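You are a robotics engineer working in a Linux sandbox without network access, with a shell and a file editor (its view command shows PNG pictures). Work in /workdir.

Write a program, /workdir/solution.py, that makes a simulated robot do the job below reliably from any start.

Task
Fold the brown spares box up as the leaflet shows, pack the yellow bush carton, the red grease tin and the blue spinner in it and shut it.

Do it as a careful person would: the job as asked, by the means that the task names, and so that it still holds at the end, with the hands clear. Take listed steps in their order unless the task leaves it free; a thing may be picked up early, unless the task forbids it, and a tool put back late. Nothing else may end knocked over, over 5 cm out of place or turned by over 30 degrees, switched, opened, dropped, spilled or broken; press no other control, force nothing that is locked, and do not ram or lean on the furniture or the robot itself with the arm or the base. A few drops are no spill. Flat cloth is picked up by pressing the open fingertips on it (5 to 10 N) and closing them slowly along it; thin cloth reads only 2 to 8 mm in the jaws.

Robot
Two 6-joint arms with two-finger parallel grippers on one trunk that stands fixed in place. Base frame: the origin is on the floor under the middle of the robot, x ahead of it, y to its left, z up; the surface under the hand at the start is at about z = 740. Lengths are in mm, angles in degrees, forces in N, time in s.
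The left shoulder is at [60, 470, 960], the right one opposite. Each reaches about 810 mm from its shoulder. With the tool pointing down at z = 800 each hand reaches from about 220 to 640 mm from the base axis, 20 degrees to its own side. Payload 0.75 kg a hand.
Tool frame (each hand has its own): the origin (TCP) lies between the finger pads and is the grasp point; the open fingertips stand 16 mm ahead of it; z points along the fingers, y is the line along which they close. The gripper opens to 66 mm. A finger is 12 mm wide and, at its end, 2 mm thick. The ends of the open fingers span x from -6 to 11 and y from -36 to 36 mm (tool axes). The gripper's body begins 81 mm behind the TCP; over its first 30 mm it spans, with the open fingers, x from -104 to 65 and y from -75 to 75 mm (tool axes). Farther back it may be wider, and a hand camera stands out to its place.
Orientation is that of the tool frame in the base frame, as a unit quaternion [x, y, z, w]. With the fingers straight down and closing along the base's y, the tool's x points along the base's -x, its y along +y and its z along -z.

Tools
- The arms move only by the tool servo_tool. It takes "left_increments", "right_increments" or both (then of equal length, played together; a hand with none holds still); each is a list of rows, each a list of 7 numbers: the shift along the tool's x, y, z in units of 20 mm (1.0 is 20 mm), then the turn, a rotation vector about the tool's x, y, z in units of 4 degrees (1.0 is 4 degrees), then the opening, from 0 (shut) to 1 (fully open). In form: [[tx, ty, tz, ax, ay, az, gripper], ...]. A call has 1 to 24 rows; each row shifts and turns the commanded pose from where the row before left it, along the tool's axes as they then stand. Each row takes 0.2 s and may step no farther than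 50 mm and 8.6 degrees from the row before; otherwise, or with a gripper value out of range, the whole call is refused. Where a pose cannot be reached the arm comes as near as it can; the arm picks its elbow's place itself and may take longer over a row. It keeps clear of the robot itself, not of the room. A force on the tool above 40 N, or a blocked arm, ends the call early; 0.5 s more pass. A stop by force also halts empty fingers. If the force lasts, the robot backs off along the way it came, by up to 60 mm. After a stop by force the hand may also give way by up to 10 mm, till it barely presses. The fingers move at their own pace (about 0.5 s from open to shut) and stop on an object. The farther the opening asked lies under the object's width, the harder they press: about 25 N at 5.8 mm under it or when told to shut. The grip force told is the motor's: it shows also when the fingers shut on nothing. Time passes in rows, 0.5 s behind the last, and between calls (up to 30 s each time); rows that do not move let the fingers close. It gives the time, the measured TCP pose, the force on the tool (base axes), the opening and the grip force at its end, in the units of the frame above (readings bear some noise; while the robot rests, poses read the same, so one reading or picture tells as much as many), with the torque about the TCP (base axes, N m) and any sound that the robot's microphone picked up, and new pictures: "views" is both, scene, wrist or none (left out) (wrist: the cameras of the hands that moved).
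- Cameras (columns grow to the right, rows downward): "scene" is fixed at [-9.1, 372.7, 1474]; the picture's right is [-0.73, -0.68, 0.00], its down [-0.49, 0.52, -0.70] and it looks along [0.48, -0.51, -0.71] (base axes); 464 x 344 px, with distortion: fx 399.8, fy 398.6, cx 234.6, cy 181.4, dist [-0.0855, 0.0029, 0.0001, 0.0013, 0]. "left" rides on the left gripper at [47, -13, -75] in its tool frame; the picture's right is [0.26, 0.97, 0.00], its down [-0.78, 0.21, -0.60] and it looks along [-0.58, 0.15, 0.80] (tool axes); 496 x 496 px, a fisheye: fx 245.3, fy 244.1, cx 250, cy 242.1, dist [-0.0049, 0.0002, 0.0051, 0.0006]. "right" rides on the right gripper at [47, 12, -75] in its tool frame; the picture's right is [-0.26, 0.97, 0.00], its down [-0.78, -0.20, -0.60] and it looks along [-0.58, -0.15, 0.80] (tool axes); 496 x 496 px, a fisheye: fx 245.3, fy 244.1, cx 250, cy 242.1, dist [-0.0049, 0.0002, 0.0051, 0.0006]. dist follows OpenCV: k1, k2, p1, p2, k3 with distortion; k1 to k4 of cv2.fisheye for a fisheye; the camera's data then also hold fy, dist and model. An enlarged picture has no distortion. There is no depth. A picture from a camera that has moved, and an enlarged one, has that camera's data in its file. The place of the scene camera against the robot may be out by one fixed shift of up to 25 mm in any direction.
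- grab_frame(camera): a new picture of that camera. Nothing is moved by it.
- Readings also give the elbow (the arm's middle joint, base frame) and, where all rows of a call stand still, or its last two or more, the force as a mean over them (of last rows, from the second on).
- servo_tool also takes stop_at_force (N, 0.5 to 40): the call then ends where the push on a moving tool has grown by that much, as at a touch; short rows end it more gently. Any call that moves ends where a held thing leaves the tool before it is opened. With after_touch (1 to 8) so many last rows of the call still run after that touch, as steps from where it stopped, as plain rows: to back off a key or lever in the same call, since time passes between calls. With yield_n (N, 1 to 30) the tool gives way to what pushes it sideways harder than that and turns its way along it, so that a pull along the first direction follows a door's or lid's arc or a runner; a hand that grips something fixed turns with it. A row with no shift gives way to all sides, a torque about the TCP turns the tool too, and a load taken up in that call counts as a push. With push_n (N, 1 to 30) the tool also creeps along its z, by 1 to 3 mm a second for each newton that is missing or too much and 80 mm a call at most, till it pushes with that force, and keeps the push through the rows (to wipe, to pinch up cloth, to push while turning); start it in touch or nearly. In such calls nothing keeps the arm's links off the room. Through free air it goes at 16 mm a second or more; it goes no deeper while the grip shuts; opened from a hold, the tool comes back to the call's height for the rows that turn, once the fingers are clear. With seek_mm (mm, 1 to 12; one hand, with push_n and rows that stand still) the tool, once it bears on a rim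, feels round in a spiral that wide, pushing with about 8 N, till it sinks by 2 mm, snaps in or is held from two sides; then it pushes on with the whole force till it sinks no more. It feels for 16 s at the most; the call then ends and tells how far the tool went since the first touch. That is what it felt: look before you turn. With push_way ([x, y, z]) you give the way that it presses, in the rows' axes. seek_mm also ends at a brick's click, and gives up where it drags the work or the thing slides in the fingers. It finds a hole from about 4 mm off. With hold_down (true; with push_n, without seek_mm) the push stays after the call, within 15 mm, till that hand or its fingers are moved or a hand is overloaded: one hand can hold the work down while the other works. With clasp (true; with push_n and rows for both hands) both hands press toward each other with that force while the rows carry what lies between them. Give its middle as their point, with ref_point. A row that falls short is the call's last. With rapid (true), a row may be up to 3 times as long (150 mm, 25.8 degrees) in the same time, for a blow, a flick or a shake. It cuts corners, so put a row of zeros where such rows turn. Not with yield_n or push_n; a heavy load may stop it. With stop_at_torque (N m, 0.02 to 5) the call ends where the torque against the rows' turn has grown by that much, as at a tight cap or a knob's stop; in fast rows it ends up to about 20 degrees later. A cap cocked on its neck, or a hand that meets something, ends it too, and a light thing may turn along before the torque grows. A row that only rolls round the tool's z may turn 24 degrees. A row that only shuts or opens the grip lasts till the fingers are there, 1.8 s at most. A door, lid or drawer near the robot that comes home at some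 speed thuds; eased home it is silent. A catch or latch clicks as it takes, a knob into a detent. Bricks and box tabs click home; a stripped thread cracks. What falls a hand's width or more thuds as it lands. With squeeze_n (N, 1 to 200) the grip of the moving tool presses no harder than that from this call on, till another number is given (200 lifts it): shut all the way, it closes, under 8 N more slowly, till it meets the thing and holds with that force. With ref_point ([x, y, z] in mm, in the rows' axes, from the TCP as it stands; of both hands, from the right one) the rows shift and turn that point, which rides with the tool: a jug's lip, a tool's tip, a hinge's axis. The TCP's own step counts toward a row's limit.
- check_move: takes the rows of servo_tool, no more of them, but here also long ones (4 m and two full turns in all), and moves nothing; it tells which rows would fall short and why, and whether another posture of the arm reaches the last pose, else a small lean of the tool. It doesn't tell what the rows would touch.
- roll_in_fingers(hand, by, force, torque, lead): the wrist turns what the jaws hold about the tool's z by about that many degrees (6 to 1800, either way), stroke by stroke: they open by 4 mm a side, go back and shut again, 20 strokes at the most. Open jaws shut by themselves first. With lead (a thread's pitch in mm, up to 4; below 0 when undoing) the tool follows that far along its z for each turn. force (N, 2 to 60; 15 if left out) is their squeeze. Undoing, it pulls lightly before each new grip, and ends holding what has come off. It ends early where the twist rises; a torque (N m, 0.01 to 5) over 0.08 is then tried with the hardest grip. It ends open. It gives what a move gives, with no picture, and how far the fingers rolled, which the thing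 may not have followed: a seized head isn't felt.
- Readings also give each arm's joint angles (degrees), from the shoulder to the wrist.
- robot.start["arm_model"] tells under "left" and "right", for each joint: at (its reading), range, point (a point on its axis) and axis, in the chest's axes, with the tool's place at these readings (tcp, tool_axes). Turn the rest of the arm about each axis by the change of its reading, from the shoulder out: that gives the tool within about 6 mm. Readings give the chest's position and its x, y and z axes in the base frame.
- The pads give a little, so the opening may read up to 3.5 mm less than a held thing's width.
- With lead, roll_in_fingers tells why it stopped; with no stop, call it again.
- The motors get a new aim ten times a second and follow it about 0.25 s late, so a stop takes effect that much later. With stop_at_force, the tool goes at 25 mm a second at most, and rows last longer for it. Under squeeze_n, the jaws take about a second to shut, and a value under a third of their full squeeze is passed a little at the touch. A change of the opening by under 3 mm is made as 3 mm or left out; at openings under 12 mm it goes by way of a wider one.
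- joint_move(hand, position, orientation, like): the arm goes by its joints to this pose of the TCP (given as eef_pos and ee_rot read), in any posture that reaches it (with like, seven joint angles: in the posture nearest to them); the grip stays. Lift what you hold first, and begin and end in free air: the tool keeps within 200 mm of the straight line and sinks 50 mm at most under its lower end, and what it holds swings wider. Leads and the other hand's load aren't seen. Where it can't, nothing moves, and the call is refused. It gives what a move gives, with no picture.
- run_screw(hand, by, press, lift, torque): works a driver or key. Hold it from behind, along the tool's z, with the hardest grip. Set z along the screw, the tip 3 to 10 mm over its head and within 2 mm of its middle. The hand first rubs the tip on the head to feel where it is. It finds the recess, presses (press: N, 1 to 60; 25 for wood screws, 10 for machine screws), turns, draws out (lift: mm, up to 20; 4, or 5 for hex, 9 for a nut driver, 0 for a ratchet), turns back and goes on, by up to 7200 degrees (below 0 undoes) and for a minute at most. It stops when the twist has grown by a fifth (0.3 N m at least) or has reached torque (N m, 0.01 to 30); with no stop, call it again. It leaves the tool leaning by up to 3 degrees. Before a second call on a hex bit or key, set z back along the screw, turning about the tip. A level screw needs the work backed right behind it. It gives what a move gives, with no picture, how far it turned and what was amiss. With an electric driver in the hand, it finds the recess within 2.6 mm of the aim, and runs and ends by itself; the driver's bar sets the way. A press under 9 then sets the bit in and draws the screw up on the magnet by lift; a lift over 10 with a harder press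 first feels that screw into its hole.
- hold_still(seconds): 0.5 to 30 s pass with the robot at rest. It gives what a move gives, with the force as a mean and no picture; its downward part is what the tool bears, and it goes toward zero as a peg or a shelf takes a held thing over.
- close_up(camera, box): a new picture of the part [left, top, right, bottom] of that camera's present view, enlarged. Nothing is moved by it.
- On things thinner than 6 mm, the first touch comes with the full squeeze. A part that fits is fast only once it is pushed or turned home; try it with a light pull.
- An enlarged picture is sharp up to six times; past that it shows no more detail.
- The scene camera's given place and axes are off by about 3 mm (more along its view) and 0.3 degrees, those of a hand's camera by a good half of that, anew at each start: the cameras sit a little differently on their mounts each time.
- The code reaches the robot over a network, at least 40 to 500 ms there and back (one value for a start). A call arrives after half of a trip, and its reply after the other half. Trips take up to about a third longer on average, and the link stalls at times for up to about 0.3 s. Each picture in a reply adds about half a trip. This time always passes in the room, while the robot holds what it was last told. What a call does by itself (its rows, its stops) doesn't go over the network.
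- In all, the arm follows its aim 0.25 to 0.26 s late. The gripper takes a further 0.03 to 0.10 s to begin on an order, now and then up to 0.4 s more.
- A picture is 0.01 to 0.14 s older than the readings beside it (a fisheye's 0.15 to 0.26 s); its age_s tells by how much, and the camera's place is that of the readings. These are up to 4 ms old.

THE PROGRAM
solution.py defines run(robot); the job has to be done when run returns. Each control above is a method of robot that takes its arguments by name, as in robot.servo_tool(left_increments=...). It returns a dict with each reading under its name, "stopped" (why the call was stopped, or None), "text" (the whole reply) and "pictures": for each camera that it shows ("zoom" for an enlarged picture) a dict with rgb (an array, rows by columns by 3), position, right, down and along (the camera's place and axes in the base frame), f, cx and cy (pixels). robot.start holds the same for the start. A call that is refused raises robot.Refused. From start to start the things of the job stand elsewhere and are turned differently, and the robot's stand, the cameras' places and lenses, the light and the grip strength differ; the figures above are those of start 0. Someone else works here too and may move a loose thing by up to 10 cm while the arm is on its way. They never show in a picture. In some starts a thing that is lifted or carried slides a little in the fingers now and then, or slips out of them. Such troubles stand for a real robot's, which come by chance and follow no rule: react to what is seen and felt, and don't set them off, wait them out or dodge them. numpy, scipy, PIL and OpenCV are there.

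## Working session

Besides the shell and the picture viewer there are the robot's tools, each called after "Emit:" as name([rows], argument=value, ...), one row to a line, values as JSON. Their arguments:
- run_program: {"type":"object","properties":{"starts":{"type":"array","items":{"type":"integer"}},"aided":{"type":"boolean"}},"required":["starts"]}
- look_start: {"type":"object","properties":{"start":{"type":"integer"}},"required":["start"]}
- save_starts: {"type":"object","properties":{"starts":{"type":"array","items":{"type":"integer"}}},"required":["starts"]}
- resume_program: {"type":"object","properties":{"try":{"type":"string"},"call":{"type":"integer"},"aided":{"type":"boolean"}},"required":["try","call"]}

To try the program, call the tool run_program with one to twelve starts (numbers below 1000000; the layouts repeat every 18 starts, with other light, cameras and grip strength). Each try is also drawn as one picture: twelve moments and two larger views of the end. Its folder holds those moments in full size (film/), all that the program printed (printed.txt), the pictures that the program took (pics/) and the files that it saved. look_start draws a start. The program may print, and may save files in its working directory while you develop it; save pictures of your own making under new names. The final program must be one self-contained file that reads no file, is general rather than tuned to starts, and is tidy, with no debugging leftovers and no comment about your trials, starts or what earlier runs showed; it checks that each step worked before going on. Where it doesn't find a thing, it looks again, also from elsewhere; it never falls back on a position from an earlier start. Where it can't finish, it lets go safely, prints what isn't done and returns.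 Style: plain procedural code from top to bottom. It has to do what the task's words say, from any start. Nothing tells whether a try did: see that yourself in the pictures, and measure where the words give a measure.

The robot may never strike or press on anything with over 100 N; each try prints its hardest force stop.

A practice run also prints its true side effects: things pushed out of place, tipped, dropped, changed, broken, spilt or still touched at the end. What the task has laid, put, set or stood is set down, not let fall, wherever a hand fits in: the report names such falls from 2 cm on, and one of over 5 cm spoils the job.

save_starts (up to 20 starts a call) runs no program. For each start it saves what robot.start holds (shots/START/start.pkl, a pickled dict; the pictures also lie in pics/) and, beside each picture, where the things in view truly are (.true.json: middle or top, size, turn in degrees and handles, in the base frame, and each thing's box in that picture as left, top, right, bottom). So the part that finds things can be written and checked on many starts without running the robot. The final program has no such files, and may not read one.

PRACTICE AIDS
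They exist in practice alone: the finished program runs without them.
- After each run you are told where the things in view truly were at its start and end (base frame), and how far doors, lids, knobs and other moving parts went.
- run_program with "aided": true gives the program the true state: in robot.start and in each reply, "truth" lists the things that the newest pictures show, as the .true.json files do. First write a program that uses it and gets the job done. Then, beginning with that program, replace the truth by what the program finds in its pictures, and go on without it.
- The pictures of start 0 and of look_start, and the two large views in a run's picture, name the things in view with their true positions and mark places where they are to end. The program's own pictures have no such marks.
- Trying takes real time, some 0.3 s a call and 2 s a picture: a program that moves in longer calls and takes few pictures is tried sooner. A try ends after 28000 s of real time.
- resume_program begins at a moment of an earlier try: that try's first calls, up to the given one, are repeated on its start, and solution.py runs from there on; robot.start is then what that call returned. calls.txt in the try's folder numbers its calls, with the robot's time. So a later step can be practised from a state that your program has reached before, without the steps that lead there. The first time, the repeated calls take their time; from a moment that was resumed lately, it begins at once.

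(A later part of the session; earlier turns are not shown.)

```bash
cd /workdir && cat src/d_things.py src/f_run.py; cat harness.py; cat setrun.sh rep.sh tc.py tv6.py
```

```text
# ---------------------------------------------------------------- the three things

# colours (lowest hue, highest hue, least saturation) from plain to doubtful, length and width, squeeze, place in the box
THINGS = {
    'blue spinner': ([(195, 245, 0.3), (195, 245, 0.2)], (42, 42), 16, (28, -5)),
    'red grease tin': ([(-20, 14, 0.35), (-25, 14, 0.18)], (44, 44), 18, (-25, -40)),
    'yellow bush carton': ([(43, 70, 0.42), (34, 70, 0.62), (47, 70, 0.17), (39, 70, 0.5)], (56, 36), 8, (-28, 22)),
}
THING_HEIGHT = 20.0
SURVEYS = [(vec(420, 150, 1000), down()), (vec(490, 170, 1000), rot(Y, -20) @ down()), (vec(330, 380, 1000), down()),
           (vec(350, 50, 1000), down(-20)), (vec(470, 380, 1000), rot(Y, -15) @ down())]
PARKING = [(320, 350), (320, 430), (320, 510), (320, 590), (400, 350), (400, 430), (400, 510)]
PACKING_LEAN = -16
SEEN, PARKED = {}, {}


def footprints(mask, camera):
    """The rectangles round the footprints of the plump blots of a mask that is laid out at the things' half height."""
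    mask = cv2.morphologyEx(np.uint8(mask), cv2.MORPH_CLOSE, np.ones((5, 5), np.uint8))
    solid = np.zeros_like(mask)
    cv2.drawContours(solid, cv2.findContours(mask, cv2.RETR_EXTERNAL, cv2.CHAIN_APPROX_SIMPLE)[0], -1, 1, -1)
    solid = cv2.morphologyEx(solid, cv2.MORPH_OPEN, cv2.getStructuringElement(cv2.MORPH_ELLIPSE, (11, 11)))
    for contour in cv2.findContours(solid, cv2.RETR_EXTERNAL, cv2.CHAIN_APPROX_SIMPLE)[0]:
        hull = cv2.convexHull(contour)[:, 0]
        area, footprint = cv2.intersectConvexConvex(
            *(np.float32(hull + (hull - camera[:2]) * level * THING_HEIGHT / camera[2]) for level in (-0.5, 0.5)))
        if area > 400 and cv2.contourArea(contour) > 0.75 * cv2.contourArea(hull):
            yield cv2.minAreaRect(footprint)


def spot_thing(view, name, middle, half_size):
    """The place and the heading of the length of a thing in that part of the room, or None."""
    colours, size = THINGS[name][:2]
    white = ARM[view['hand']]['white'].astype(np.float32)
    rgb, corner = from_above(view, view['eye'], cv2.GaussianBlur(view['rgb'] / white / 255, (0, 0), 0.8), middle, half_size, 1)
    clear, _ = from_above(view, view['eye'], view['clear'], middle, half_size, 1)
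    hue, saturation, value = cv2.split(cv2.cvtColor(rgb, cv2.COLOR_RGB2HSV))
    mask, found = False, []
    for low, high, least in colours:
        mask |= ((hue - low) % 360 < high - low) & (saturation > least) & (value > 0.1) & (clear > 0.5)
        for centre, sides, turn in footprints(mask, compose(view['eye'], view['mount'])[0] - corner):
            excess = vec(max(sides), min(sides)) - size
            if abs(excess).max() < 14:
                found.append((length(excess), corner + vec(*centre, 0), turn + 90 * (sides[1] > sides[0])))
    return min(found, key=lambda each: each[0])[1:] if found else None


def survey(names):
    """Looks over the table till each of these things has been seen."""
    missing = set(names)
    for position, axes in SURVEYS:
        travel('left', position, axes, OPEN, ROOM)
        view = picture('left')
        for name in THINGS:
            seen = spot_thing(view, name, vec(450, 200, BOARD_TOP + 8), vec(280, 450))
            if seen:
                SEEN[name] = seen
                missing.discard(name)
        if not missing:
            return
    raise Trouble('the ' + ' and the '.join(missing) + ' could not be found')


def choose_grasp(name, goal, goal_turns, leans):
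    """The easiest tool axes for taking a thing and for setting it down at goal, and the width taken; or None."""
    place, lengthwise = SEEN[name]
    long, wide = THINGS[name][1]
    ways = [(turn, wide, 0, 10 * abs(cos(turn))) for turn in range(-180, 180, 30)] if long == wide else \
        [(lengthwise + turn, long if turn % 180 else wide, turn % 180, 40 * bool(turn % 180)) for turn in (0, 90, 180, 270)]
    options = []
    for turn, width, extra_turn, cost in ways:
        fingers = [place + side * reach * rot(Z, turn) @ Y for side in (-1, 1) for reach in (OPEN / 2, OPEN / 2 + 9)]
        room = min([length((finger - SEEN[other][0])[:2]) - THINGS[other][1][0] / 2
                    for finger in fingers for other in SEEN if other != name] + [99])
        for lean in leans:
            taking = hand_axes(turn, lean)
            if strain('left', (place, taking)) < 10:
                for rank, goal_turn in enumerate(goal_turns):
                    setting = hand_axes(goal_turn + extra_turn, lean)
                    if strain('left', (goal, setting)) < 10:
                        total = cost + 50 * (rank // 2) + abs(lean) + 5 * max(16 - room, 0) + 3 * strain('left', (place, taking)) + \
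                            3 * strain('left', (goal, setting)) + abs(posture('left', (place, taking))[3]) / 20 + \
                            abs(posture('left', (goal, setting))[3]) / 20
                        options.append((total, taking, setting, width))
    return min(options, key=lambda option: option[0])[1:] if options else None


def grasp_point(place, axes, ground):
    """Where the tip goes to hold a thing that stands at place on ground of that height."""
    height = ground + 5 + 5 * abs(axes[2, 0])
    return vec(*place[:2], height) - axes[:, 2] * [1, 1, 0] * (height - ground - THING_HEIGHT / 2) / -axes[2, 2]


def hover(name, axes):
    """Looks at a thing from just above. Tells whether it is where it was thought to be."""
    place, lengthwise = SEEN[name]
    travel('left', place - 65 * axes[:, 2], axes, OPEN, ROOM)
    seen = spot_thing(picture('left'), name, place, vec(90, 90))
    if seen is None:
        survey([name])
        return False
    SEEN[name] = seen
    long, wide = THINGS[name][1]
    return length(seen[0] - place) < 10 and (long == wide or abs(sin(seen[1] - lengthwise)) < 0.12)


def close_on(name, axes, width):
    """Lowers the open fingers round a thing and grips it. Tells whether they hold it; if not, they let go and rise."""
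    high, low = (grasp_point(SEEN[name][0], axes, ground) for ground in (BOARD_TOP, TABLE_TOP))
    settle('left', high + 28 * Z, axes, 1.5, frame=ROOM)
    for position in (high + 14 * Z, high + 7 * Z, high):
        settle('left', position, axes, 2, 1, ROOM, 7)
        if tip('left', ROOM)[0][2] > position[2] + 4.5:
            break
    else:
        to('left', low - Z, axes, frame=ROOM, step=4)
        if tip('left', ROOM)[0][2] > low[2] + 1.5:
            to('left', high, axes, frame=ROOM)
        grip('left', 0, THINGS[name][2], 7)
        if abs(gap('left') - width) < 7:
            ARM['left']['carries'] = name
            to('left', high + 30 * Z, axes, frame=ROOM, step=12)
            return True
        grip('left', OPEN)
    to('left', high + 45 * Z, axes, frame=ROOM)
    return False


def take(name, goal, goal_turns, leans):
    """Grips a thing and lifts it a little. Gives the tool axes for setting it down at goal, or None if there are none."""
    for _ in range(9):
        grasp = choose_grasp(name, goal, goal_turns, leans)
        if grasp is None:
            return None
        if hover(name, grasp[0]):
            finer = choose_grasp(name, goal, goal_turns, leans)
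            axes, setting, width = finer if finer and np.trace(finer[0].T @ grasp[0]) > 2.95 else grasp
            if close_on(name, axes, width):
                return setting
    raise Trouble('the ' + name + ' could not be picked up')


def nudge(name):
    """The right hand pushes a thing toward the left one."""
    rest('left')
    place = within(BOX['frame'], (SEEN[name][0], np.eye(3)))[0]
    ways = [BOX['frame'][1].T @ rot(Z, turn) @ Y for turn in (35, 15, 0)]
    pushed = any(shove(vec(*(place - 46 * way)[:2], -HALF), 85 * way) for way in ways)
    rest('right')
    need(pushed, 'the ' + name + ' is out of reach')
    survey([name])


def carry(position, axes):
    width = gap('left')
    travel('left', position, axes, frame=ROOM)
    need(gap('left') > width - 8, 'a thing slipped out of the fingers')


def set_down(position, axes):
    settle('left', position + 7 * Z, axes, 1.2, 2, ROOM, 12)
    need(gap('left') > 25, 'a thing slipped out of the fingers')
    to('left', position - Z, axes, frame=ROOM, step=3)
    ARM['left']['carries'] = None
    grip('left', gap('left') + 9)
    to('left', position + 25 * Z, axes, frame=ROOM, step=12)
    to('left', position + 25 * Z - 45 * axes[:, 2], axes, frame=ROOM)


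def put_down():
    """Lowers whatever the left hand carries till something bears it."""
    position = tip('left', ROOM)[0]
    for height in np.arange(position[2], TABLE_TOP + 5, -4):
        to('left', vec(*position[:2], height), frame=ROOM)
        if tip('left', ROOM)[0][2] > height + 4:
            return


def free_place():
    """A bare spot of the table beside the work."""
    travel('left', *SURVEYS[2], OPEN, ROOM)
    view = picture('left')
    colour = cardness(view)
    places = [vec(*spot, TABLE_TOP) for spot in PARKING]
    places = [place for place in places if all(length((place - seen[0])[:2]) > 65 for seen in SEEN.values())]
    return max(places, key=lambda place: min((from_above(view, view['eye'], colour, place, vec(40, 35), 2)[0] > -0.3).mean(), 0.97))


def park(name):
    """Sets a thing aside, clear of the folding."""
    place = free_place()
    for _ in range(4):
        axes = take(name, place, (-90, 90, 0), range(-46, 27, 4))
        if axes is not None:
            break
        nudge(name)
    need(axes is not None, 'the ' + name + ' is out of reach')
    position = grasp_point(place, axes, TABLE_TOP)
    carry(position + 38 * Z, axes)
    set_down(position, axes)
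    SEEN[name] = place + THING_HEIGHT / 2 * Z, 90
    hover(name, axes)
    need(length((SEEN[name][0] - place)[:2]) < 25, 'the ' + name + ' is not where it was set down')
    PARKED[name] = place


def clear_the_board():
    survey(THINGS)
    for name in sorted(THINGS, key=lambda name: -SEEN[name][0][1]):
        if name not in PARKED or length((SEEN[name][0] - PARKED[name])[:2]) > 25:
            park(name)
    rest('left')


def is_clear(name, limit):
    """Whether a thing, as last seen, keeps within that distance of the box's middle, both ways."""
    place, _ = within(BOX['frame'], (SEEN[name][0], np.eye(3)))
    long, wide = THINGS[name][1]
    turn = SEEN[name][1] - heading(BOX['frame'][1])
    extent = vec(long, long) if long == wide else abs(vec(cos(turn), sin(turn))) * long + abs(vec(sin(turn), cos(turn))) * wide
    return (abs(place[:2] - [0, -2]) + extent / 2).max() < limit


def pack(name):
    place = compose(BOX['frame'], (vec(*THINGS[name][3], HALF), np.eye(3)))[0]
    turns = [heading(BOX['frame'][1]) - 90]
    axes = take(name, place, turns, [PACKING_LEAN])
    if axes is None:
        park(name)
        axes = take(name, place, turns, [PACKING_LEAN])
    need(axes is not None, 'the ' + name + ' is out of reach')
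    position = grasp_point(place, axes, place[2])
    before = compose(BOX['frame'], (vec(THINGS[name][3][0], 150, 0), np.eye(3)))[0]
    if length((SEEN[name][0] - BOX['frame'][0])[:2]) < 150:
        to('left', vec(*tip('left', ROOM)[0][:2], position[2] + 64), frame=ROOM)
    else:
        carry(vec(*before[:2], position[2] + 27), axes)
    carry(vec(*before[:2], position[2] + 64), axes)
    carry(position + 64 * Z, axes)
    set_down(position, axes)
    SEEN[name] = place + THING_HEIGHT / 2 * Z, heading(BOX['frame'][1]) + 90


def seen_inside(view, name):
    seen = spot_thing(view, name, BOX['frame'][0] + (HALF + THING_HEIGHT / 2) * Z, vec(110, 110))
    if seen:
        SEEN[name] = seen
    return seen is not None and is_clear(name, 90)


def lies_inside(name):
    """Looks into the box, from more than one place if the thing was last known to be there."""
    for offset in ((0, 0, 0), (20, -30, 30), (-30, 0, 60)):
        travel('left', *in_reach('left', LOOK_POSE['left'][0] + offset, LOOK_POSE['left'][1]), OPEN)
        if seen_inside(picture('left'), name):
            return True
        if not is_clear(name, 90):
            break
    return False


def slide_inward(name):
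    """Presses on a thing that lies by a wall of the box and draws it toward the middle."""
    place = within(BOX['frame'], (SEEN[name][0], np.eye(3)))[0] * [1, 1, 0]
    way = np.clip(place, -36, 36) - place
    way *= 1 + 4 / max(length(way), 1)
    spot, excess = touch_down('left', place + 0.3 * way + (HALF + THING_HEIGHT) * Z, down(), 6)
    if abs(excess) < 6:
        to('left', spot + way, down(), load=3 * unit(way) - 6 * Z, step=3)
    lift_off('left')


def pack_things():
    lift_off('left')
    rest('right')
    for name in THINGS:
        for attempts in range(4, -1, -1):
            look('left')
            inside = lies_inside(name)
            if inside and is_clear(name, 71 if attempts else 90):
                break
            need(attempts, 'the ' + name + ' does not lie in the box')
            if inside:
                slide_inward(name)
            else:
                travel('left', vec(-30, 200, 120), down(-16, -60))
                pack(name)


# ---------------------------------------------------------------- bringing the blank within reach of both hands

# points of the blank's edge that can be pushed, with their inward directions, as complex numbers
PUSH_POINTS = [(-343j, 1j)] + [(complex(side * u, v), -side) for side in (-1, 1)
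                               for u, v in ((120, -235), (130.8, -120), (132.3, -70), (132.3, -20), (132.3, 40))]


def slid(place, turn, point, push):
    """The place and the turn (complex numbers) of the blank after a point of its edge has been pushed along."""
    for _ in range(8):
        lever = turn * (point + 75j)
        contact = place + turn * point + push / 8
        turn = turn * np.exp(1j * (np.conj(lever) * push / 8).imag / (155 ** 2 + abs(lever) ** 2))
        place = contact - turn * point
    return place, turn


def square_blank():
    """Pushes the blank by its edges, each time where a push gains most, till it lies square at its place."""
    def distance(place, turn):
        off = place - BOX['goal']
        return off.real ** 2 + (off.imag * (0.4 if off.imag < 0 else 1)) ** 2 + (300 * np.angle(turn)) ** 2

    points = PUSH_POINTS * 2
    for _ in range(16):
        look('right')
        place, turn = complex(*BOX['frame'][0][:2]), np.exp(1j * np.radians(heading(BOX['frame'][1])))
        off = place - BOX['goal']
        if -6 < off.real < 10 and -12 < off.imag < 40 and abs(heading(BOX['frame'][1])) < 2.5:
            return
        pushes = [(point, inward, inward * way * np.exp(1j * np.radians(slant)))
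                  for point, inward in set(points) for slant in range(-24, 25, 4) for way in range(8, 141, 6)]
        point, inward, push = min(pushes, key=lambda push: distance(*slid(place, turn, push[0], turn * push[2])))
        way = unit(vec(push.real, push.imag, 0))
        if not shove(vec(point.real, point.imag, -HALF) - 18 * way, (abs(push) + 11) * way):
            points.remove((point, inward))
< truncated lines 326-339 >
...ands from whatever they hold or press on, and takes them to their resting places."""
    carried, ARM['left']['carries'] = ARM['left']['carries'], None
    if carried and gap('left') > 25:
        put_down()
    for hand in HANDS:
        to(hand, load=0 * Z)
        grip(hand, min(gap(hand) + 14, OPEN))
        position, axes = tip(hand, ROOM)
        position = position - 45 * axes[:, 2]
        along(hand, [(position,), (vec(*position[:2], max(position[2], REST_POSE[hand][0][2] - 60)),)], frame=ROOM)
        rest(hand)


STEPS = [('finding the blank', get_bearings),
         ('clearing the board', clear_the_board),
         ('bringing the blank within reach', place_blank),
         ('folding the sides', fold_sides),
         ('folding the front ears', fold_front_ears),
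         ('folding the front wall', fold_front),
         ('folding the back ears', fold_back_ears),
         ('folding the back wall', fold_back),
         ('folding the wings and the tuck flap', fold_lid_flaps),
         ('packing the three things', pack_things),
         ('shutting the lid', shut_lid)]


def begin(robot):
    LINK.update(robot=robot, reply=robot.start, clicks=0)
    BOX.update({'frame': flat_pose(420, -150, 0, FLOOR), 'angles': dict.fromkeys(PANELS, 0.0), 'expected': {},
                'lid is up': False, 'board': None})
    for store in (SIGHTS, TOUCHES, PLACES, SEEN, PARKED):
        store.clear()
    for hand in HANDS:
        ARM[hand] = {'command': reading(hand), 'anchored': False, 'opening': OPEN, 'load': np.zeros(6), 'carries': None,
                     'errors': np.zeros(len(ERROR_SPREAD))}


def attempt(words, step):
    """Does a step, and again if it goes wrong. Tells whether it worked."""
    for _ in range(6 if step in (clear_the_board, pack_things) else 3):
        try:
            step()
            return True
        except (Trouble, LINK['robot'].Refused) as trouble:
            print(f'While {words}: {trouble}.')
        for _ in range(3):
            try:
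                let_go()
                break
            except (Trouble, LINK['robot'].Refused) as trouble:
                print(f'While letting go: {trouble}.')
    return False


def run(robot):
    begin(robot)
    for index, (words, step) in enumerate(STEPS):
        if not attempt(words, step):
            print('Not done: ' + ', '.join(words for words, _ in STEPS[index:]) + '.')
            return
    for hand in HANDS:
        rest(hand)
    print('The box is folded, packed and shut.')
"""development wrapper: logging, truth, saved views, resume"""
import sys, os, pickle, traceback, time, types, json
import numpy as np
np.set_printoptions(precision=1, suppress=True, linewidth=220)
if not os.path.exists('sol_used.py'): open('sol_used.py','w').write(open('/workdir/sol.py').read())
P=types.ModuleType('sol'); exec(compile(open('sol_used.py').read(),'sol_used.py','exec'),P.__dict__)
D=dict(told={},n=0,seen={},truth={},offset=None,views=0)
SHORT={'right side':'sN','left side':'sF','right front ear':'eNF','left front ear':'eFF','right back ear':'eNB','left back ear':'eFB','front wall':'fw','wall top':'top','inner wall':'in','back wall':'bk','lid':'lid','right lid wing':'wN','left lid wing':'wF','lid flap':'tk'}
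LONG={k:k.replace('right','near').replace('left','far').replace('lid wing','wing').replace('lid flap','tuck flap') for k in SHORT}
BRIEF={LONG[k]:v for k,v in SHORT.items()}
STORES=('ARM','BOX','SIGHTS','TOUCHES','PLACES','SEEN','PARKED')
def log(*a):
    with open('log.txt','a') as f: print(*a,file=f)
def note(r):
    if r.get('truth'):
        D['truth']={t['name'].replace('brown spares box ','').replace('brown spares ',''):t for t in r['truth']}; D['seen'].update(D['truth'])
def true_frame():
    T=D['truth']
    if 'box' not in T: return None
    b=T['box']; A=[0]; B=[complex(*b['centre'][:2])]; ys=[np.radians(b['yaw']%360-180)]
    for k,uv,z in(('right side',-81.5,1j),('left side',81.5,-1j),('front wall',86.5j,1),('back wall',-86.5j,-1)):
        if k in T: A.append(uv); B.append(complex(*T[k]['pivot'][:2])); ys.append(np.angle(complex(*T[k]['axis'][:2])/z))
    A=np.array(A); B=np.array(B); y=np.mean(ys)
    if len(A)>3: y=(y+np.angle(((B-B.mean())*np.conj(A-A.mean())).sum()))/2
    t=(B-np.exp(1j*y)*A).mean(); return P.flat_pose(t.real,t.imag,np.degrees(y),P.FLOOR)
def own_frame():
    F=true_frame()
    return F if F is None or D['offset'] is None else P.compose(D['offset'],F)
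def true_angles(): return {LONG[k]:t['now'] for k,t in {**D['seen'],**D['truth']}.items() if k in LONG}
def brief():
    T=D['truth']; F=own_frame(); s=''
    if F is not None:
        w=P.within(P.BOX['frame'],F); s=f"box{w[0][0]:.0f},{w[0][1]:.0f},{P.heading(w[1]):.0f}"+(f" t{T['box']['tilt']}" if T.get('box',{}).get('tilt') else '')
    ch={k:t['now'] for k,t in T.items() if k in SHORT and abs(t['now']-D.setdefault('told',{}).get(k,0))>=1.5}; D['told'].update(ch)
    return s+' '+' '.join(f"{SHORT[k]}={v:.0f}" for k,v in sorted(ch.items()))
def where(): return '>'.join(f.name for f in traceback.extract_stack() if f.filename=='sol_used.py' and f.name not in('run','attempt','move','to','along','play','call','wait')).split('>',1)[-1]
def _grid(x,y,z,s=14): return np.array(np.meshgrid(*[np.linspace(a,b,int((b-a)/s)+2) for a,b in(x,y,z)])).reshape(3,-1).T
BODY=np.vstack([_grid((-30,30),(-75,75),(-125,-81)),_grid((-112,0),(-25,25),(-150,-84)),_grid((30,65),(-35,35),(-130,-70)),_grid((-35,35),(-35,35),(-230,-125))])
def cloud(t,R,g):
    f=[[x*np.interp(b,[0,62,97],[5,31,31])+3.5*(b<10),s*(g/2+y),16-b] for b in range(0,97,8) for x in(-1,0,1) for s in(-1,1) for y in(b*.087,min(2+b*.45,26))]
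    return t-R@P.TIP+np.vstack([f,BODY])@R.T
def patch(name):
    def deco(f):
        old=getattr(P,name); setattr(P,name,lambda *a,**k:f(old,*a,**k))
    return deco
@patch('call')
def _(old,control,**k):
    b={h:P.reading(h) for h in P.HANDS}; r=old(control,**k); D['n']+=1; note(r)
    if control=='joint_move': log('   >> anchor',k['hand'],P.difference(P.reading(k['hand']),b[k['hand']]))
    with open('trace.pkl','ab') as f:
        for h in P.HANDS:
            if h+'_increments' in k: a=P.ARM[h]; pickle.dump(dict(n=D['n'],hand=h,rows=k[h+'_increments'],cmd=a['command'],read=P.reading(h),before=b[h],load=a['load'],anchored=a['anchored'],stopped=r['stopped'],carries=a['carries'],F=r[h+'_ft_force'],where=where()),f)
    ex=[l for l in r['text'].split('\n') if control=='servo_tool' and l and not l.startswith(('left_','right_','time','chest','left joints','right joints','stops so far'))]
    if ex: log('   >>',D['n'],' | '.join(ex)[:160])
    return r
@patch('commands_for')
def _(old,h,path):
    from scipy.spatial import cKDTree
    o='left' if h=='right' else 'right'; t=cKDTree(cloud(*P.tip(o,P.ROOM),P.gap(o))); cl=[cloud(*w[:3]) for w in path[::3]+path[-1:]]
    m=min(t.query(c[::3])[0].min() for c in cl); b=np.vstack([c[-len(BODY):] for c in cl]); J=np.array([P.posture(h,w[:2]) for w in path[::2]+path[-1:]])
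    w=[f'{n}={v:.0f}' for n,v,bad in(('hands',m,m<15),('low',b[:,2].min()-748,b[:,2].min()<758),('plat',np.r_[999,b[b[:,2]<838,0]].min(),np.r_[999,b[b[:,2]<838,0]].min()<195),
       ('Lmax',J[:,0].max(),J[:,0].max()>580),('Lmin',J[:,0].min(),J[:,0].min()<235),('fr',abs(J[:,1]).max(),abs(J[:,1]).max()>170),('pitch',J[:,2].max(),J[:,2].max()>122),('pitch',J[:,2].min(),J[:,2].min()<10),('roll',abs(J[:,3]).max(),abs(J[:,3]).max()>173)) if bad]
    if w: log('   !!',h,where(),*w)
    D.setdefault('goal',{})[h]=path[-1]
    return old(h,path)
def status(h):
    p,R=P.tip(h); e=P.BOX['frame'][1].T@(P.tip(h,P.ROOM)[0]-D['goal'][h][0]); r=P.LINK['reply']
    log(D['n'],where(),h[0],p.round(),'e',e,'Fz',round(r[h+'_ft_force'][2]),'g',P.gap(h),'|',brief())
@patch('move')
def _(old,w,*a,**k):
    try: old(w,*a,**k)
    finally:
        for h in w: status(h)
@patch('grip')
def _(old,h,*a,**k): old(h,*a,**k); status(h)
@patch('picture')
def _(old,h):
    v=old(h); D['views']+=1; v['id']=D['n']
    pickle.dump(dict(view={k:(x.astype(np.uint8) if k=='clear' else x) for k,x in v.items() if k not in('tones','board')},where=where(),frame=P.BOX['frame'],angles=dict(P.BOX['angles']),own=own_frame(),true=true_angles(),now=D['truth'],offset=D['offset'],arm=P.ARM[h]),open(f'view_{D["n"]:04d}.pkl','wb'))
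    return v
@patch('solve_errors')
def _(old):
    m=old(); F=true_frame()
    if F is not None: G=P.BOX['frame']; R=G[1]@F[1].T; D['offset']=(G[0]-R@F[0],R)
    log('## cal',len(m),m.mean().round(1),np.sort(m)[-3:],'off',None if F is None else P.difference(P.BOX['frame'],F)[[0,1,5]])
    pickle.dump((P.SIGHTS,P.TOUCHES,P.PLACES,F),open('sights.pkl','wb')); return m
@patch('measure')
def _(old,view,expected):
    pickle.dump(expected,open(f'expect_{view["id"]:04d}.pkl','wb')); F=own_frame(); A=true_angles(); ok=True
    if D['use']!='truth': ok=old(view,expected)
    elif F is not None: P.BOX['frame']=F; P.BOX['angles'].update({**expected,**{k:A[k] for k in A if k not in expected or any(LONG[t]==k for t in D['truth'] if t in LONG)}})
    B=P.BOX['angles']; G=P.BOX['frame']; A={LONG[k]:t['now'] for k,t in D['truth'].items() if k in LONG}
    log('## look',view['id'],view['hand'][0],ok,*[round(100*q) for q in D.pop('q',[])],G[0][:2],round(P.heading(G[1]),1),'err',None if F is None else P.difference(G,F)[[0,1,5]],' '.join(f"{BRIEF[k]}={B[k]:.0f}"+(f"({A[k]:.0f})" if k in A and abs(A[k]-B[k])>1.5 else '') for k in BRIEF if k in expected or k in A and abs(A[k]-B[k])>2.5))
    return ok
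@patch('best_fit')
def _(old,*a): r=old(*a); D.setdefault('q',[]).append(P.share_found(r)); return r
@patch('spot_thing')
def _(old,view,name,mid,half):
    r=old(view,name,mid,half); t=D['truth'].get(name)
    if r is not None or half[0]<200: log('## spot',view['id'],name,None if r is None else (r[0].round(),round(r[1])),*(['err',r[0]-t['centre'],round((r[1]-t['yaw']+90)%180-90) if 'carton' in name else '','tilt',t['tilt']] if t and r is not None else []))
    return r
@patch('let_go')
def _(old):
    e=sys.exc_info(); log('## LET GO')
    D['lets']=D.get('lets',0)+1
    if D['strict'] and D['lets']>=D['strict']: raise SystemError('strict')
    old()
@patch('need')
def _(old,ok,why):
    if not ok: log('## TROUBLE',D['n'],where(),why)
    old(ok,why)
@patch('attempt')
def _(old,words,step):
    k=[s[0] for s in P.STEPS].index(words)
    if k<D['first']: return True
    pickle.dump(({s:getattr(P,s) for s in STORES},D),open(f'state_{k}.pkl','wb')); log('== step',k,words,'call',D['n'],'t',P.LINK['reply']['time'],'cpu',round(time.process_time()))
    if k>D['last']: raise SystemError('last')
    return old(words,step)
@patch('begin')
def _(old,robot):
    old(robot); note(robot.start)
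    if D['resume']:
        opts={k:D[k] for k in('use','strict','first','last','resume')}; st,d=pickle.load(open(f'/workdir/runs/{D["resume"]}/state_{D["first"]}.pkl','rb')); D.update(d); D.update(opts); D['lets']=0
        for s,v in st.items():
            x=getattr(P,s); x.clear(); x.update(v) if isinstance(x,dict) else x.extend(v)
P.print=lambda *a:(print(*a),log('## PRINT',*a))
def main(robot,use='vision',strict=False,first=0,last=99,resume=None,hack=None):
    """resume: run number; the start is taken from this folder's name"""
    if resume: resume=f'{resume:03d}_'+os.path.basename(os.getcwd()).split('_')[1]
    D.update(use=use,strict=strict,first=first,last=last,resume=resume)
    if hack: exec(open('/workdir/'+hack).read(),globals())
    try: P.run(robot)
    except Exception as e: log('## EXC',repr(e),[f'{x.name}:{x.lineno}' for x in traceback.extract_tb(e.__traceback__) if x.filename=='sol_used.py' or not isinstance(e,SystemError)][-6:])
    log('== end',D['n'],P.LINK['reply']['time'],'cpu',round(time.process_time()),' '.join(f'{BRIEF[k]}={v:.0f}' for k,v in true_angles().items()))
sh /workdir/build.sh; printf "import os, sys; os.environ['OMP_NUM_THREADS']=os.environ['OPENBLAS_NUM_THREADS']='1'; sys.path.insert(0,'/workdir')\nimport harness\ndef run(robot): harness.main(robot,$1)\n" > /workdir/solution.py; python3 -c "import sys; sys.path.insert(0,'/workdir'); import sol"
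# rep.sh run [pattern] [lines]
for d in /workdir/runs/$1_*; do echo "--- ${d##*/}"; grep -E "${2:-^(## (TROUBLE|EXC|PRINT)|== end|   )}" $d/log.txt | sed -E 's/ +/ /g' | uniq | cut -c1-${4:-200} | tail -${3:-12}; done
"""tc.py RUNGLOB: crack attempts"""
import sys,glob,pickle,re; from sol import *
for r in sorted(glob.glob('runs/'+sys.argv[1])):
    try: st=pickle.load(open(r+'/state_3.pkl','rb'))[0]
    except FileNotFoundError: continue
    ARM.update(st['ARM']); G={}
    for l in open(r+'/log.txt'):
        m=re.match(r'(\d+) \S*crack_side r .* g ([\d.]+)',l)
        if m: G[int(m[1])]=float(m[2])
    f=open(r+'/trace.pkl','rb'); T=[]
    while True:
        try: t=pickle.load(f)
        except EOFError: break
        if t['where'].endswith('crack_side') and t['hand']=='right' and t['n'] in G: T.append(t)
    groups=[]
    for t in T:
        if groups and t['n']-groups[-1][-1]['n']<=1: groups[-1].append(t)
        else: groups.append([t])
    out=[]
    for g in groups:
        p,R=as_true('right',g[0]['read']); side=1 if p[0]>400 else -1
        if side!=int(sys.argv[2]): continue
        def depth(t):
            c=as_true('right',t['read'])[1][:,1]; return -(c*np.sign(c[0]*side))[2]*G[t['n']]
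        k=next(i for i,t in enumerate(g) if G[t['n']]<64 or i==len(g)-1)
        out.append(f"{depth(g[k-1]):.1f}>{depth(g[k]):.1f} g{G[g[k]['n']]:.0f} n{sum(G[t['n']]>49.8 for t in g[k+1:-1])}")
    print(r[9:],' | '.join(out))
"""tv6.py RUN_startS ids: measure() again on these looks; true outline (left) and fit (right)"""
import sys,glob,pickle; from sol import *; import tb
from PIL import Image
np.set_printoptions(precision=1,suppress=True,linewidth=220)
r='runs/'+sys.argv[1]; ims=[]
st=pickle.load(open(sorted(glob.glob(r+'/state_[1-9].pkl'))[-1],'rb'))[0]; BOX['board']=st['BOX']['board']
for i in sys.argv[2:]:
    d=pickle.load(open(f'{r}/view_{int(i):04d}.pkl','rb')); e=pickle.load(open(f'{r}/expect_{int(i):04d}.pkl','rb')); v=d['view']; v['clear']=np.float32(v['clear']); ARM[v['hand']]=d['arm']; v=with_tones(v)
    BOX.update(frame=d['frame'],angles=dict(d['angles'])); ok=measure(v,e); print(i,ok,difference(BOX['frame'],d['own'])[[0,1,5]],{k:(round(BOX['angles'][k]),round(d['true'].get(k,-99))) for k in BOX['angles'] if k in d['true'] and abs(BOX['angles'][k]-d['true'][k])>2})
    for F,A in ((d['own'],{**d['angles'],**d['true']}),(BOX['frame'],BOX['angles'])):
        im=v['rgb'].copy(); im[v['clear']==0]=im[v['clear']==0]*.6; o=list(outline(v,within(F,v['eye']),A))
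        for p,x,k in zip(o[3],*edge_offsets(v,*o[2:],2)) if len(o[0]) else []: im[int(p[1]+.5),int(p[0]+.5)]=(0,255,0) if k and abs(x)<1.5 else (255,0,0)
        cv2.putText(im,f"{i}",(35,14),0,.42,(255,255,255),1); ims.append(im[:400,10:490])
ims+=[ims[0]*0]*(-len(ims)%2)
Image.fromarray(np.vstack([np.hstack(ims[i:i+2]) for i in range(0,len(ims),2)])).save('v.png')
```

```bash
cd /workdir && tail -18 src/d_things.py; head -5 src/f_run.py; export OMP_NUM_THREADS=1; echo near; python3 tc.py '09[35]_*' -1 | cut -c1-420; echo far; python3 tc.py '09[35]_*' 1 | cut -c1-300; nproc
```

```text
        if -6 < off.real < 10 and -12 < off.imag < 40 and abs(heading(BOX['frame'][1])) < 2.5:
            return
        pushes = [(point, inward, inward * way * np.exp(1j * np.radians(slant)))
                  for point, inward in set(points) for slant in range(-24, 25, 4) for way in range(8, 141, 6)]
        point, inward, push = min(pushes, key=lambda push: distance(*slid(place, turn, push[0], turn * push[2])))
        way = unit(vec(push.real, push.imag, 0))
        if not shove(vec(point.real, point.imag, -HALF) - 18 * way, (abs(push) + 11) * way):
            points.remove((point, inward))
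    raise Trouble('the blank did not come to its place')


def place_blank():
    square_blank()
    calibrate(SECOND_SIGHTS, 0)
    feel_height('right', [(0, -30)])
    feel_height('left', [(0, 70)])


# ---------------------------------------------------------------- the job

def let_go():
    """Frees both hands from whatever they hold or press on, and takes them to their resting places."""
    carried, ARM['left']['carries'] = ARM['left']['carries'], None
near
start0 1.9>1.9 g61 n8
start1 2.3>2.1 g58 n7
start10 1.6>1.6 g60 n0 | 1.8>1.5 g60 n9
start11 2.0>1.8 g62 n5 | 2.0>-1.7 g63 n8
start13 1.8>1.7 g59 n0 | 2.0>2.0 g58 n9
start15 2.2>2.0 g61 n4 | 2.2>1.9 g60 n9
start3 1.6>1.7 g61 n2 | 1.6>1.6 g60 n0 | 1.5>1.7 g61 n5 | 1.7>1.7 g60 n9
start4 2.1>1.9 g62 n3 | 2.1>1.9 g61 n3 | 2.2>2.1 g60 n4 | 2.2>2.2 g61 n9
start6 1.6>1.6 g58 n0 | 1.6>1.7 g59 n0 | 1.8>1.6 g60 n9
start7 1.7>1.7 g58 n0 | 1.7>1.7 g58 n0 | 1.6>1.5 g57 n0 | 1.7>2.0 g56 n0 | 1.9>1.7 g57 n0 | 1.7>1.9 g58 n0 | 1.8>1.8 g56 n0 | 1.5>1.6 g57 n0 | 1.9>1.7 g57 n3 | 1.8>1.6 g57 n1 | 1.8>1.8 g58 n8
start8 2.0>1.8 g60 n5 | 2.2>1.8 g62 n9
start9 1.8>1.8 g60 n4 | 1.9>2.0 g61 n9
start10 2.4>2.2 g60 n6
start13 2.2>2.0 g58 n0 | 2.6>2.4 g58 n9 | 2.3>1.9 g55 n0 | 2.7>2.4 g54 n0 | 2.4>2.1 g55 n0 | 2.8>2.8 g59 n1 | 1.8>1.9 g54 n0 | 2.2>2.0 g54 n0 | 2.7>2.2 g52 n0 | 2.2>2.2 g54 n0 | 3.0>2.8 g57 n1 | 2.0>1.7 g54 n0 | 2.5>2.1 g54 n0 | 2.6>2.5 g52 n0 | 2.2>2.1 g54 n0 | 2.9>2.9 g58 n0 | 2.0>1.7 g57 n9 | 2.4>2.0 g53 n0 | 2.5>2.5 g52 n0 | 2.4>2.1 g54 n0 | 3.0>3.1 g59 n0 | 2.2>2.1 g54 n0 | 2.3>2.1 g52 n0 | 2.7>2.5 g53 n0 | 2.3>
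start16 2.3>2.3 g61 n9
start17 2.5>2.4 g62 n9
start20 2.2>2.2 g62 n9
start21 2.2>2.3 g59 n8
start22 2.5>2.3 g58 n6
start23 2.3>2.3 g61 n9
start24 2.1>1.9 g60 n9
start26 2.4>2.3 g60 n1 | 2.8>2.9 g61 n9
start5 2.3>2.3 g60 n5 | 2.6>2.4 g57 n0 | 2.3>2.2 g59 n9
start7 2.2>1.9 g58 n0 | 2.6>2.2 g57 n0 | 2.3>2.2 g57 n0 | 2.9>2.9 g56 n0 | 1.8>1.5 g58 n0 | 2.5>2.6 g57 n0 | 2.5>2.2 g57 n0 | 2.1>2.4 g57 n0 | 2.9>2.8 g57 n0 | 2.0>2.2 g57 n0 | 2.3>2.0 g58 n0 | 2.9>2.7 g56 n0 | 2.5>2.5 g55 n0 | 2.9>2.8 g55 n0 | 1.9>1.9 g55 n0 | 2.3>2.2 g53 n0 | 2.7>2.6 g54 n0 | 2.5>2.2 g54 n0 | 2.9>2.7 g52 n0 | 1.9>2.1 g53 n0 | 2.2>2.1 g52 n0 | 2.8>2.4 g52 n0 | 2.3>2.2 g52 n0 | 2.9>2.6 g48 n0 | 2.2>1
far
start0 2.0>1.5 g62 n8
start1 1.8>2.1 g59 n9
start10 2.3>2.1 g63 n8
start11 2.1>2.1 g60 n9
start13 2.1>2.0 g64 n7
start15 1.8>1.8 g61 n6 | 1.9>2.0 g60 n8
start3 2.2>2.1 g61 n9
start4 2.0>2.2 g61 n8
start6 2.0>2.4 g61 n8
start7 -9.9>-14.3 g63 n3
start8 1.9>2.1 g62 n9
start9 2.1>1.8 g62 n8
start10 2.0>2.0 g62 n8
start13 
start16 2.2>2.2 g62 n8
start17 2.0>2.0 g60 n8
start20 1.7>2.0 g59 n8
start21 2.3>2.1 g64 n8
start22 1.8>2.2 g62 n8
start23 2.0>2.1 g62 n9
start24 2.2>2.3 g58 n9
start26 1.9>1.8 g63 n6 | 2.0>1.7 g62 n9
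start5 1.7>2.1 g61 n5 | -1.8>-6.3 g64 n7
start7 
1
```

```bash
cd /workdir && grep -n "crack_side\|## look\|>>" runs/095_start7/log.txt | sed -E 's/ +/ /g' | awk '/crack_side/{f=1} f' | head -48 | cut -c1-170
```

```text
199:261 fold_side>crack_side>travel r [-104. -46. 73.] e [-1. -0.6 1.8] Fz 2 g 65.8 | box0,0,-0 
200:262 fold_side>crack_side>settle r [-105. -46. 5.] e [-1.2 -1.1 0.4] Fz 5 g 65.8 | box0,0,-0 
201:263 fold_side>crack_side>settle r [-105. -46. 4.] e [-1.1 -0.9 -1.4] Fz 3 g 65.8 | box0,0,-0 
202:264 fold_side>crack_side>settle r [-103. -44. 4.] e [ 0.5 0.8 -0.8] Fz -4 g 65.8 | box0,0,-0 
203:265 fold_side>crack_side>settle r [-104. -47. 6.] e [-0.8 -1.6 0.9] Fz -7 g 65.8 | box0,0,-0 
204:266 fold_side>crack_side>settle r [-104. -45. 6.] e [-0.7 -0.2 1. ] Fz 4 g 65.8 | box0,0,-0 
205:267 fold_side>crack_side r [-105. -47. -0.] e [-1.2 -2.1 -1.4] Fz 18 g 66.1 | box0,0,-0 
206:268 fold_side>crack_side r [-102. -48. -0.] e [ 0.8 -1.7 0.3] Fz 20 g 57.7 | box0,-0,-0 
207:269 fold_side>crack_side r [-95. -51. 2.] e [ 6.4 -3.5 -0.2] Fz 19 g 39.5 | box0,-0,-0 
208:270 fold_side>crack_side r [-107. -47. 65.] e [-0.2 0.5 2.7] Fz -5 g 66.1 | box0,-0,-0 
210:## look 273 r True 97 [392.2 -3. ] -1.8 err [-0.7 0.1 0.2] 
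211:274 fold_side>crack_side>travel r [-105. -45. 72.] e [-1. -0.2 0.8] Fz 2 g 66.1 | box1,-0,-0 
212:275 fold_side>crack_side>settle r [-104. -47. 5.] e [-0.7 -1.7 0.6] Fz 4 g 66.1 | box1,-0,-0 
213:276 fold_side>crack_side>settle r [-105. -47. 4.] e [-1.3 -1.8 -0.8] Fz 4 g 66.1 | box1,-0,-0 
214:277 fold_side>crack_side>settle r [-103. -44. 4.] e [ 0.7 0.7 -1. ] Fz 3 g 66.1 | box1,-0,-0 
215:278 fold_side>crack_side>settle r [-104. -45. 4.] e [-0.3 -0.4 -0.7] Fz -6 g 66.1 | box1,-0,-0 
216:279 fold_side>crack_side>settle r [-104. -45. 6.] e [-0.6 -0.1 0.9] Fz -7 g 66.1 | box1,-0,-0 
217:280 fold_side>crack_side r [-104. -48. -0.] e [-0.8 -2.8 -1.3] Fz 16 g 66.1 | box1,-0,-0 
218:281 fold_side>crack_side r [-101. -50. -0.] e [ 0.5 -2.8 0.1] Fz 19 g 57.4 | box0,-0,-0 
219:282 fold_side>crack_side r [-97. -55. 2.] e [ 4.1 -5.9 0.1] Fz 17 g 40.9 | box0,-0,0 
220:283 fold_side>crack_side r [-107. -51. 63.] e [-0.1 -1.3 0.6] Fz -8 g 66.1 | box1,-0,-0 
222:## look 286 r True 98 [392.3 -3.5] -1.8 err [-0.6 -0.3 0.2] 
223:287 fold_side>crack_side>travel r [-104. -45. 72.] e [-0.4 0. 0.8] Fz 3 g 66.1 | box1,0,-0 
224:288 fold_side>crack_side>settle r [-104. -46. 5.] e [-0.2 -1. 0.3] Fz 4 g 66.1 | box1,0,-0 
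225:289 fold_side>crack_side>settle r [-104. -45. 4.] e [-0.7 0.1 -0.7] Fz 3 g 66.1 | box1,0,-0 
226:290 fold_side>crack_side>settle r [-104. -45. 4.] e [-0.7 0.3 -0.7] Fz 1 g 66.1 | box1,0,-0 
227:291 fold_side>crack_side>settle r [-103. -45. 5.] e [0.2 0.1 0.3] Fz -1 g 66.1 | box1,0,-0 
228:292 fold_side>crack_side r [-105. -49. -0.] e [-2. -3.8 -1. ] Fz 15 g 66.1 | box1,0,0 
229:293 fold_side>crack_side r [-105. -49. -0.] e [-2. -4. -1.1] Fz 18 g 66.1 | box0,0,0 
230:294 fold_side>crack_side r [-102. -51. -0.] e [ 1.4 -2.6 -0.1] Fz 18 g 56.6 | box0,0,0 
231:295 fold_side>crack_side r [-91. -59. 1.] e [10.9 -8.9 -0.5] Fz 16 g 23.5 | box0,0,0 
232:296 fold_side>crack_side r [-107. -51. 64.] e [ 0.7 -1.2 1.7] Fz -7 g 66.1 | box0,0,0 
234:## look 299 r True 98 [392.2 -3.5] -1.8 err [-0.5 -0.2 -0. ] 
235:300 fold_side>crack_side>travel r [-102. -44. 71.] e [1. 0.6 0.9] Fz 2 g 66.1 | box1,0,0 
236:301 fold_side>crack_side>settle r [-104. -48. 5.] e [-0.4 -3.2 -0. ] Fz 4 g 66.1 | box1,0,0 
237:302 fold_side>crack_side>settle r [-105. -47. 3.] e [-1.5 -2.1 -1.6] Fz 3 g 66.1 | box1,0,0 
238:303 fold_side>crack_side>settle r [-103. -43. 5.] e [0.1 1.7 0.8] Fz 2 g 66.1 | box1,0,0 
239:304 fold_side>crack_side>settle r [-104. -48. 3.] e [-0.5 -2.7 -1.9] Fz 0 g 66.1 | box1,0,0 
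240:305 fold_side>crack_side>settle r [-104. -46. 4.] e [-1. -0.6 -0.7] Fz -2 g 66.1 | box1,0,0 
241:306 fold_side>crack_side r [-105. -48. -0.] e [-1.6 -2.6 -1.1] Fz 16 g 66.1 | box0,0,0 
242:307 fold_side>crack_side r [-105. -48. -1.] e [-1.7 -2.8 -1.2] Fz 17 g 66.1 | box0,0,0 
243:308 fold_side>crack_side r [-105. -48. -1.] e [-1.7 -3.1 -1.3] Fz 17 g 66.1 | box0,0,0 
244:309 fold_side>crack_side r [-102. -50. -1.] e [ 0.6 -3.1 0.1] Fz 18 g 55.7 | box0,0,0 
245:310 fold_side>crack_side r [-98. -56. 2.] e [ 3.8 -6.1 0. ] Fz 18 g 39.2 | box0,0,0 
246:311 fold_side>crack_side r [-109. -51. 64.] e [-1. -0.6 2.3] Fz -7 g 65.8 | box0,-0,0 
248:## look 314 r True 98 [392.4 -3.4] -1.7 err [-0.2 0.2 -0. ] 
249:315 fold_side>crack_side>travel r [-104. -47. 72.] e [-0.6 -2.2 0.7] Fz 2 g 65.8 | box0,-0,0 
250:316 fold_side>crack_side>settle r [-106. -46. 4.] e [-3. -1.3 -0.9] Fz 4 g 65.8 | box0,-0,0 
```

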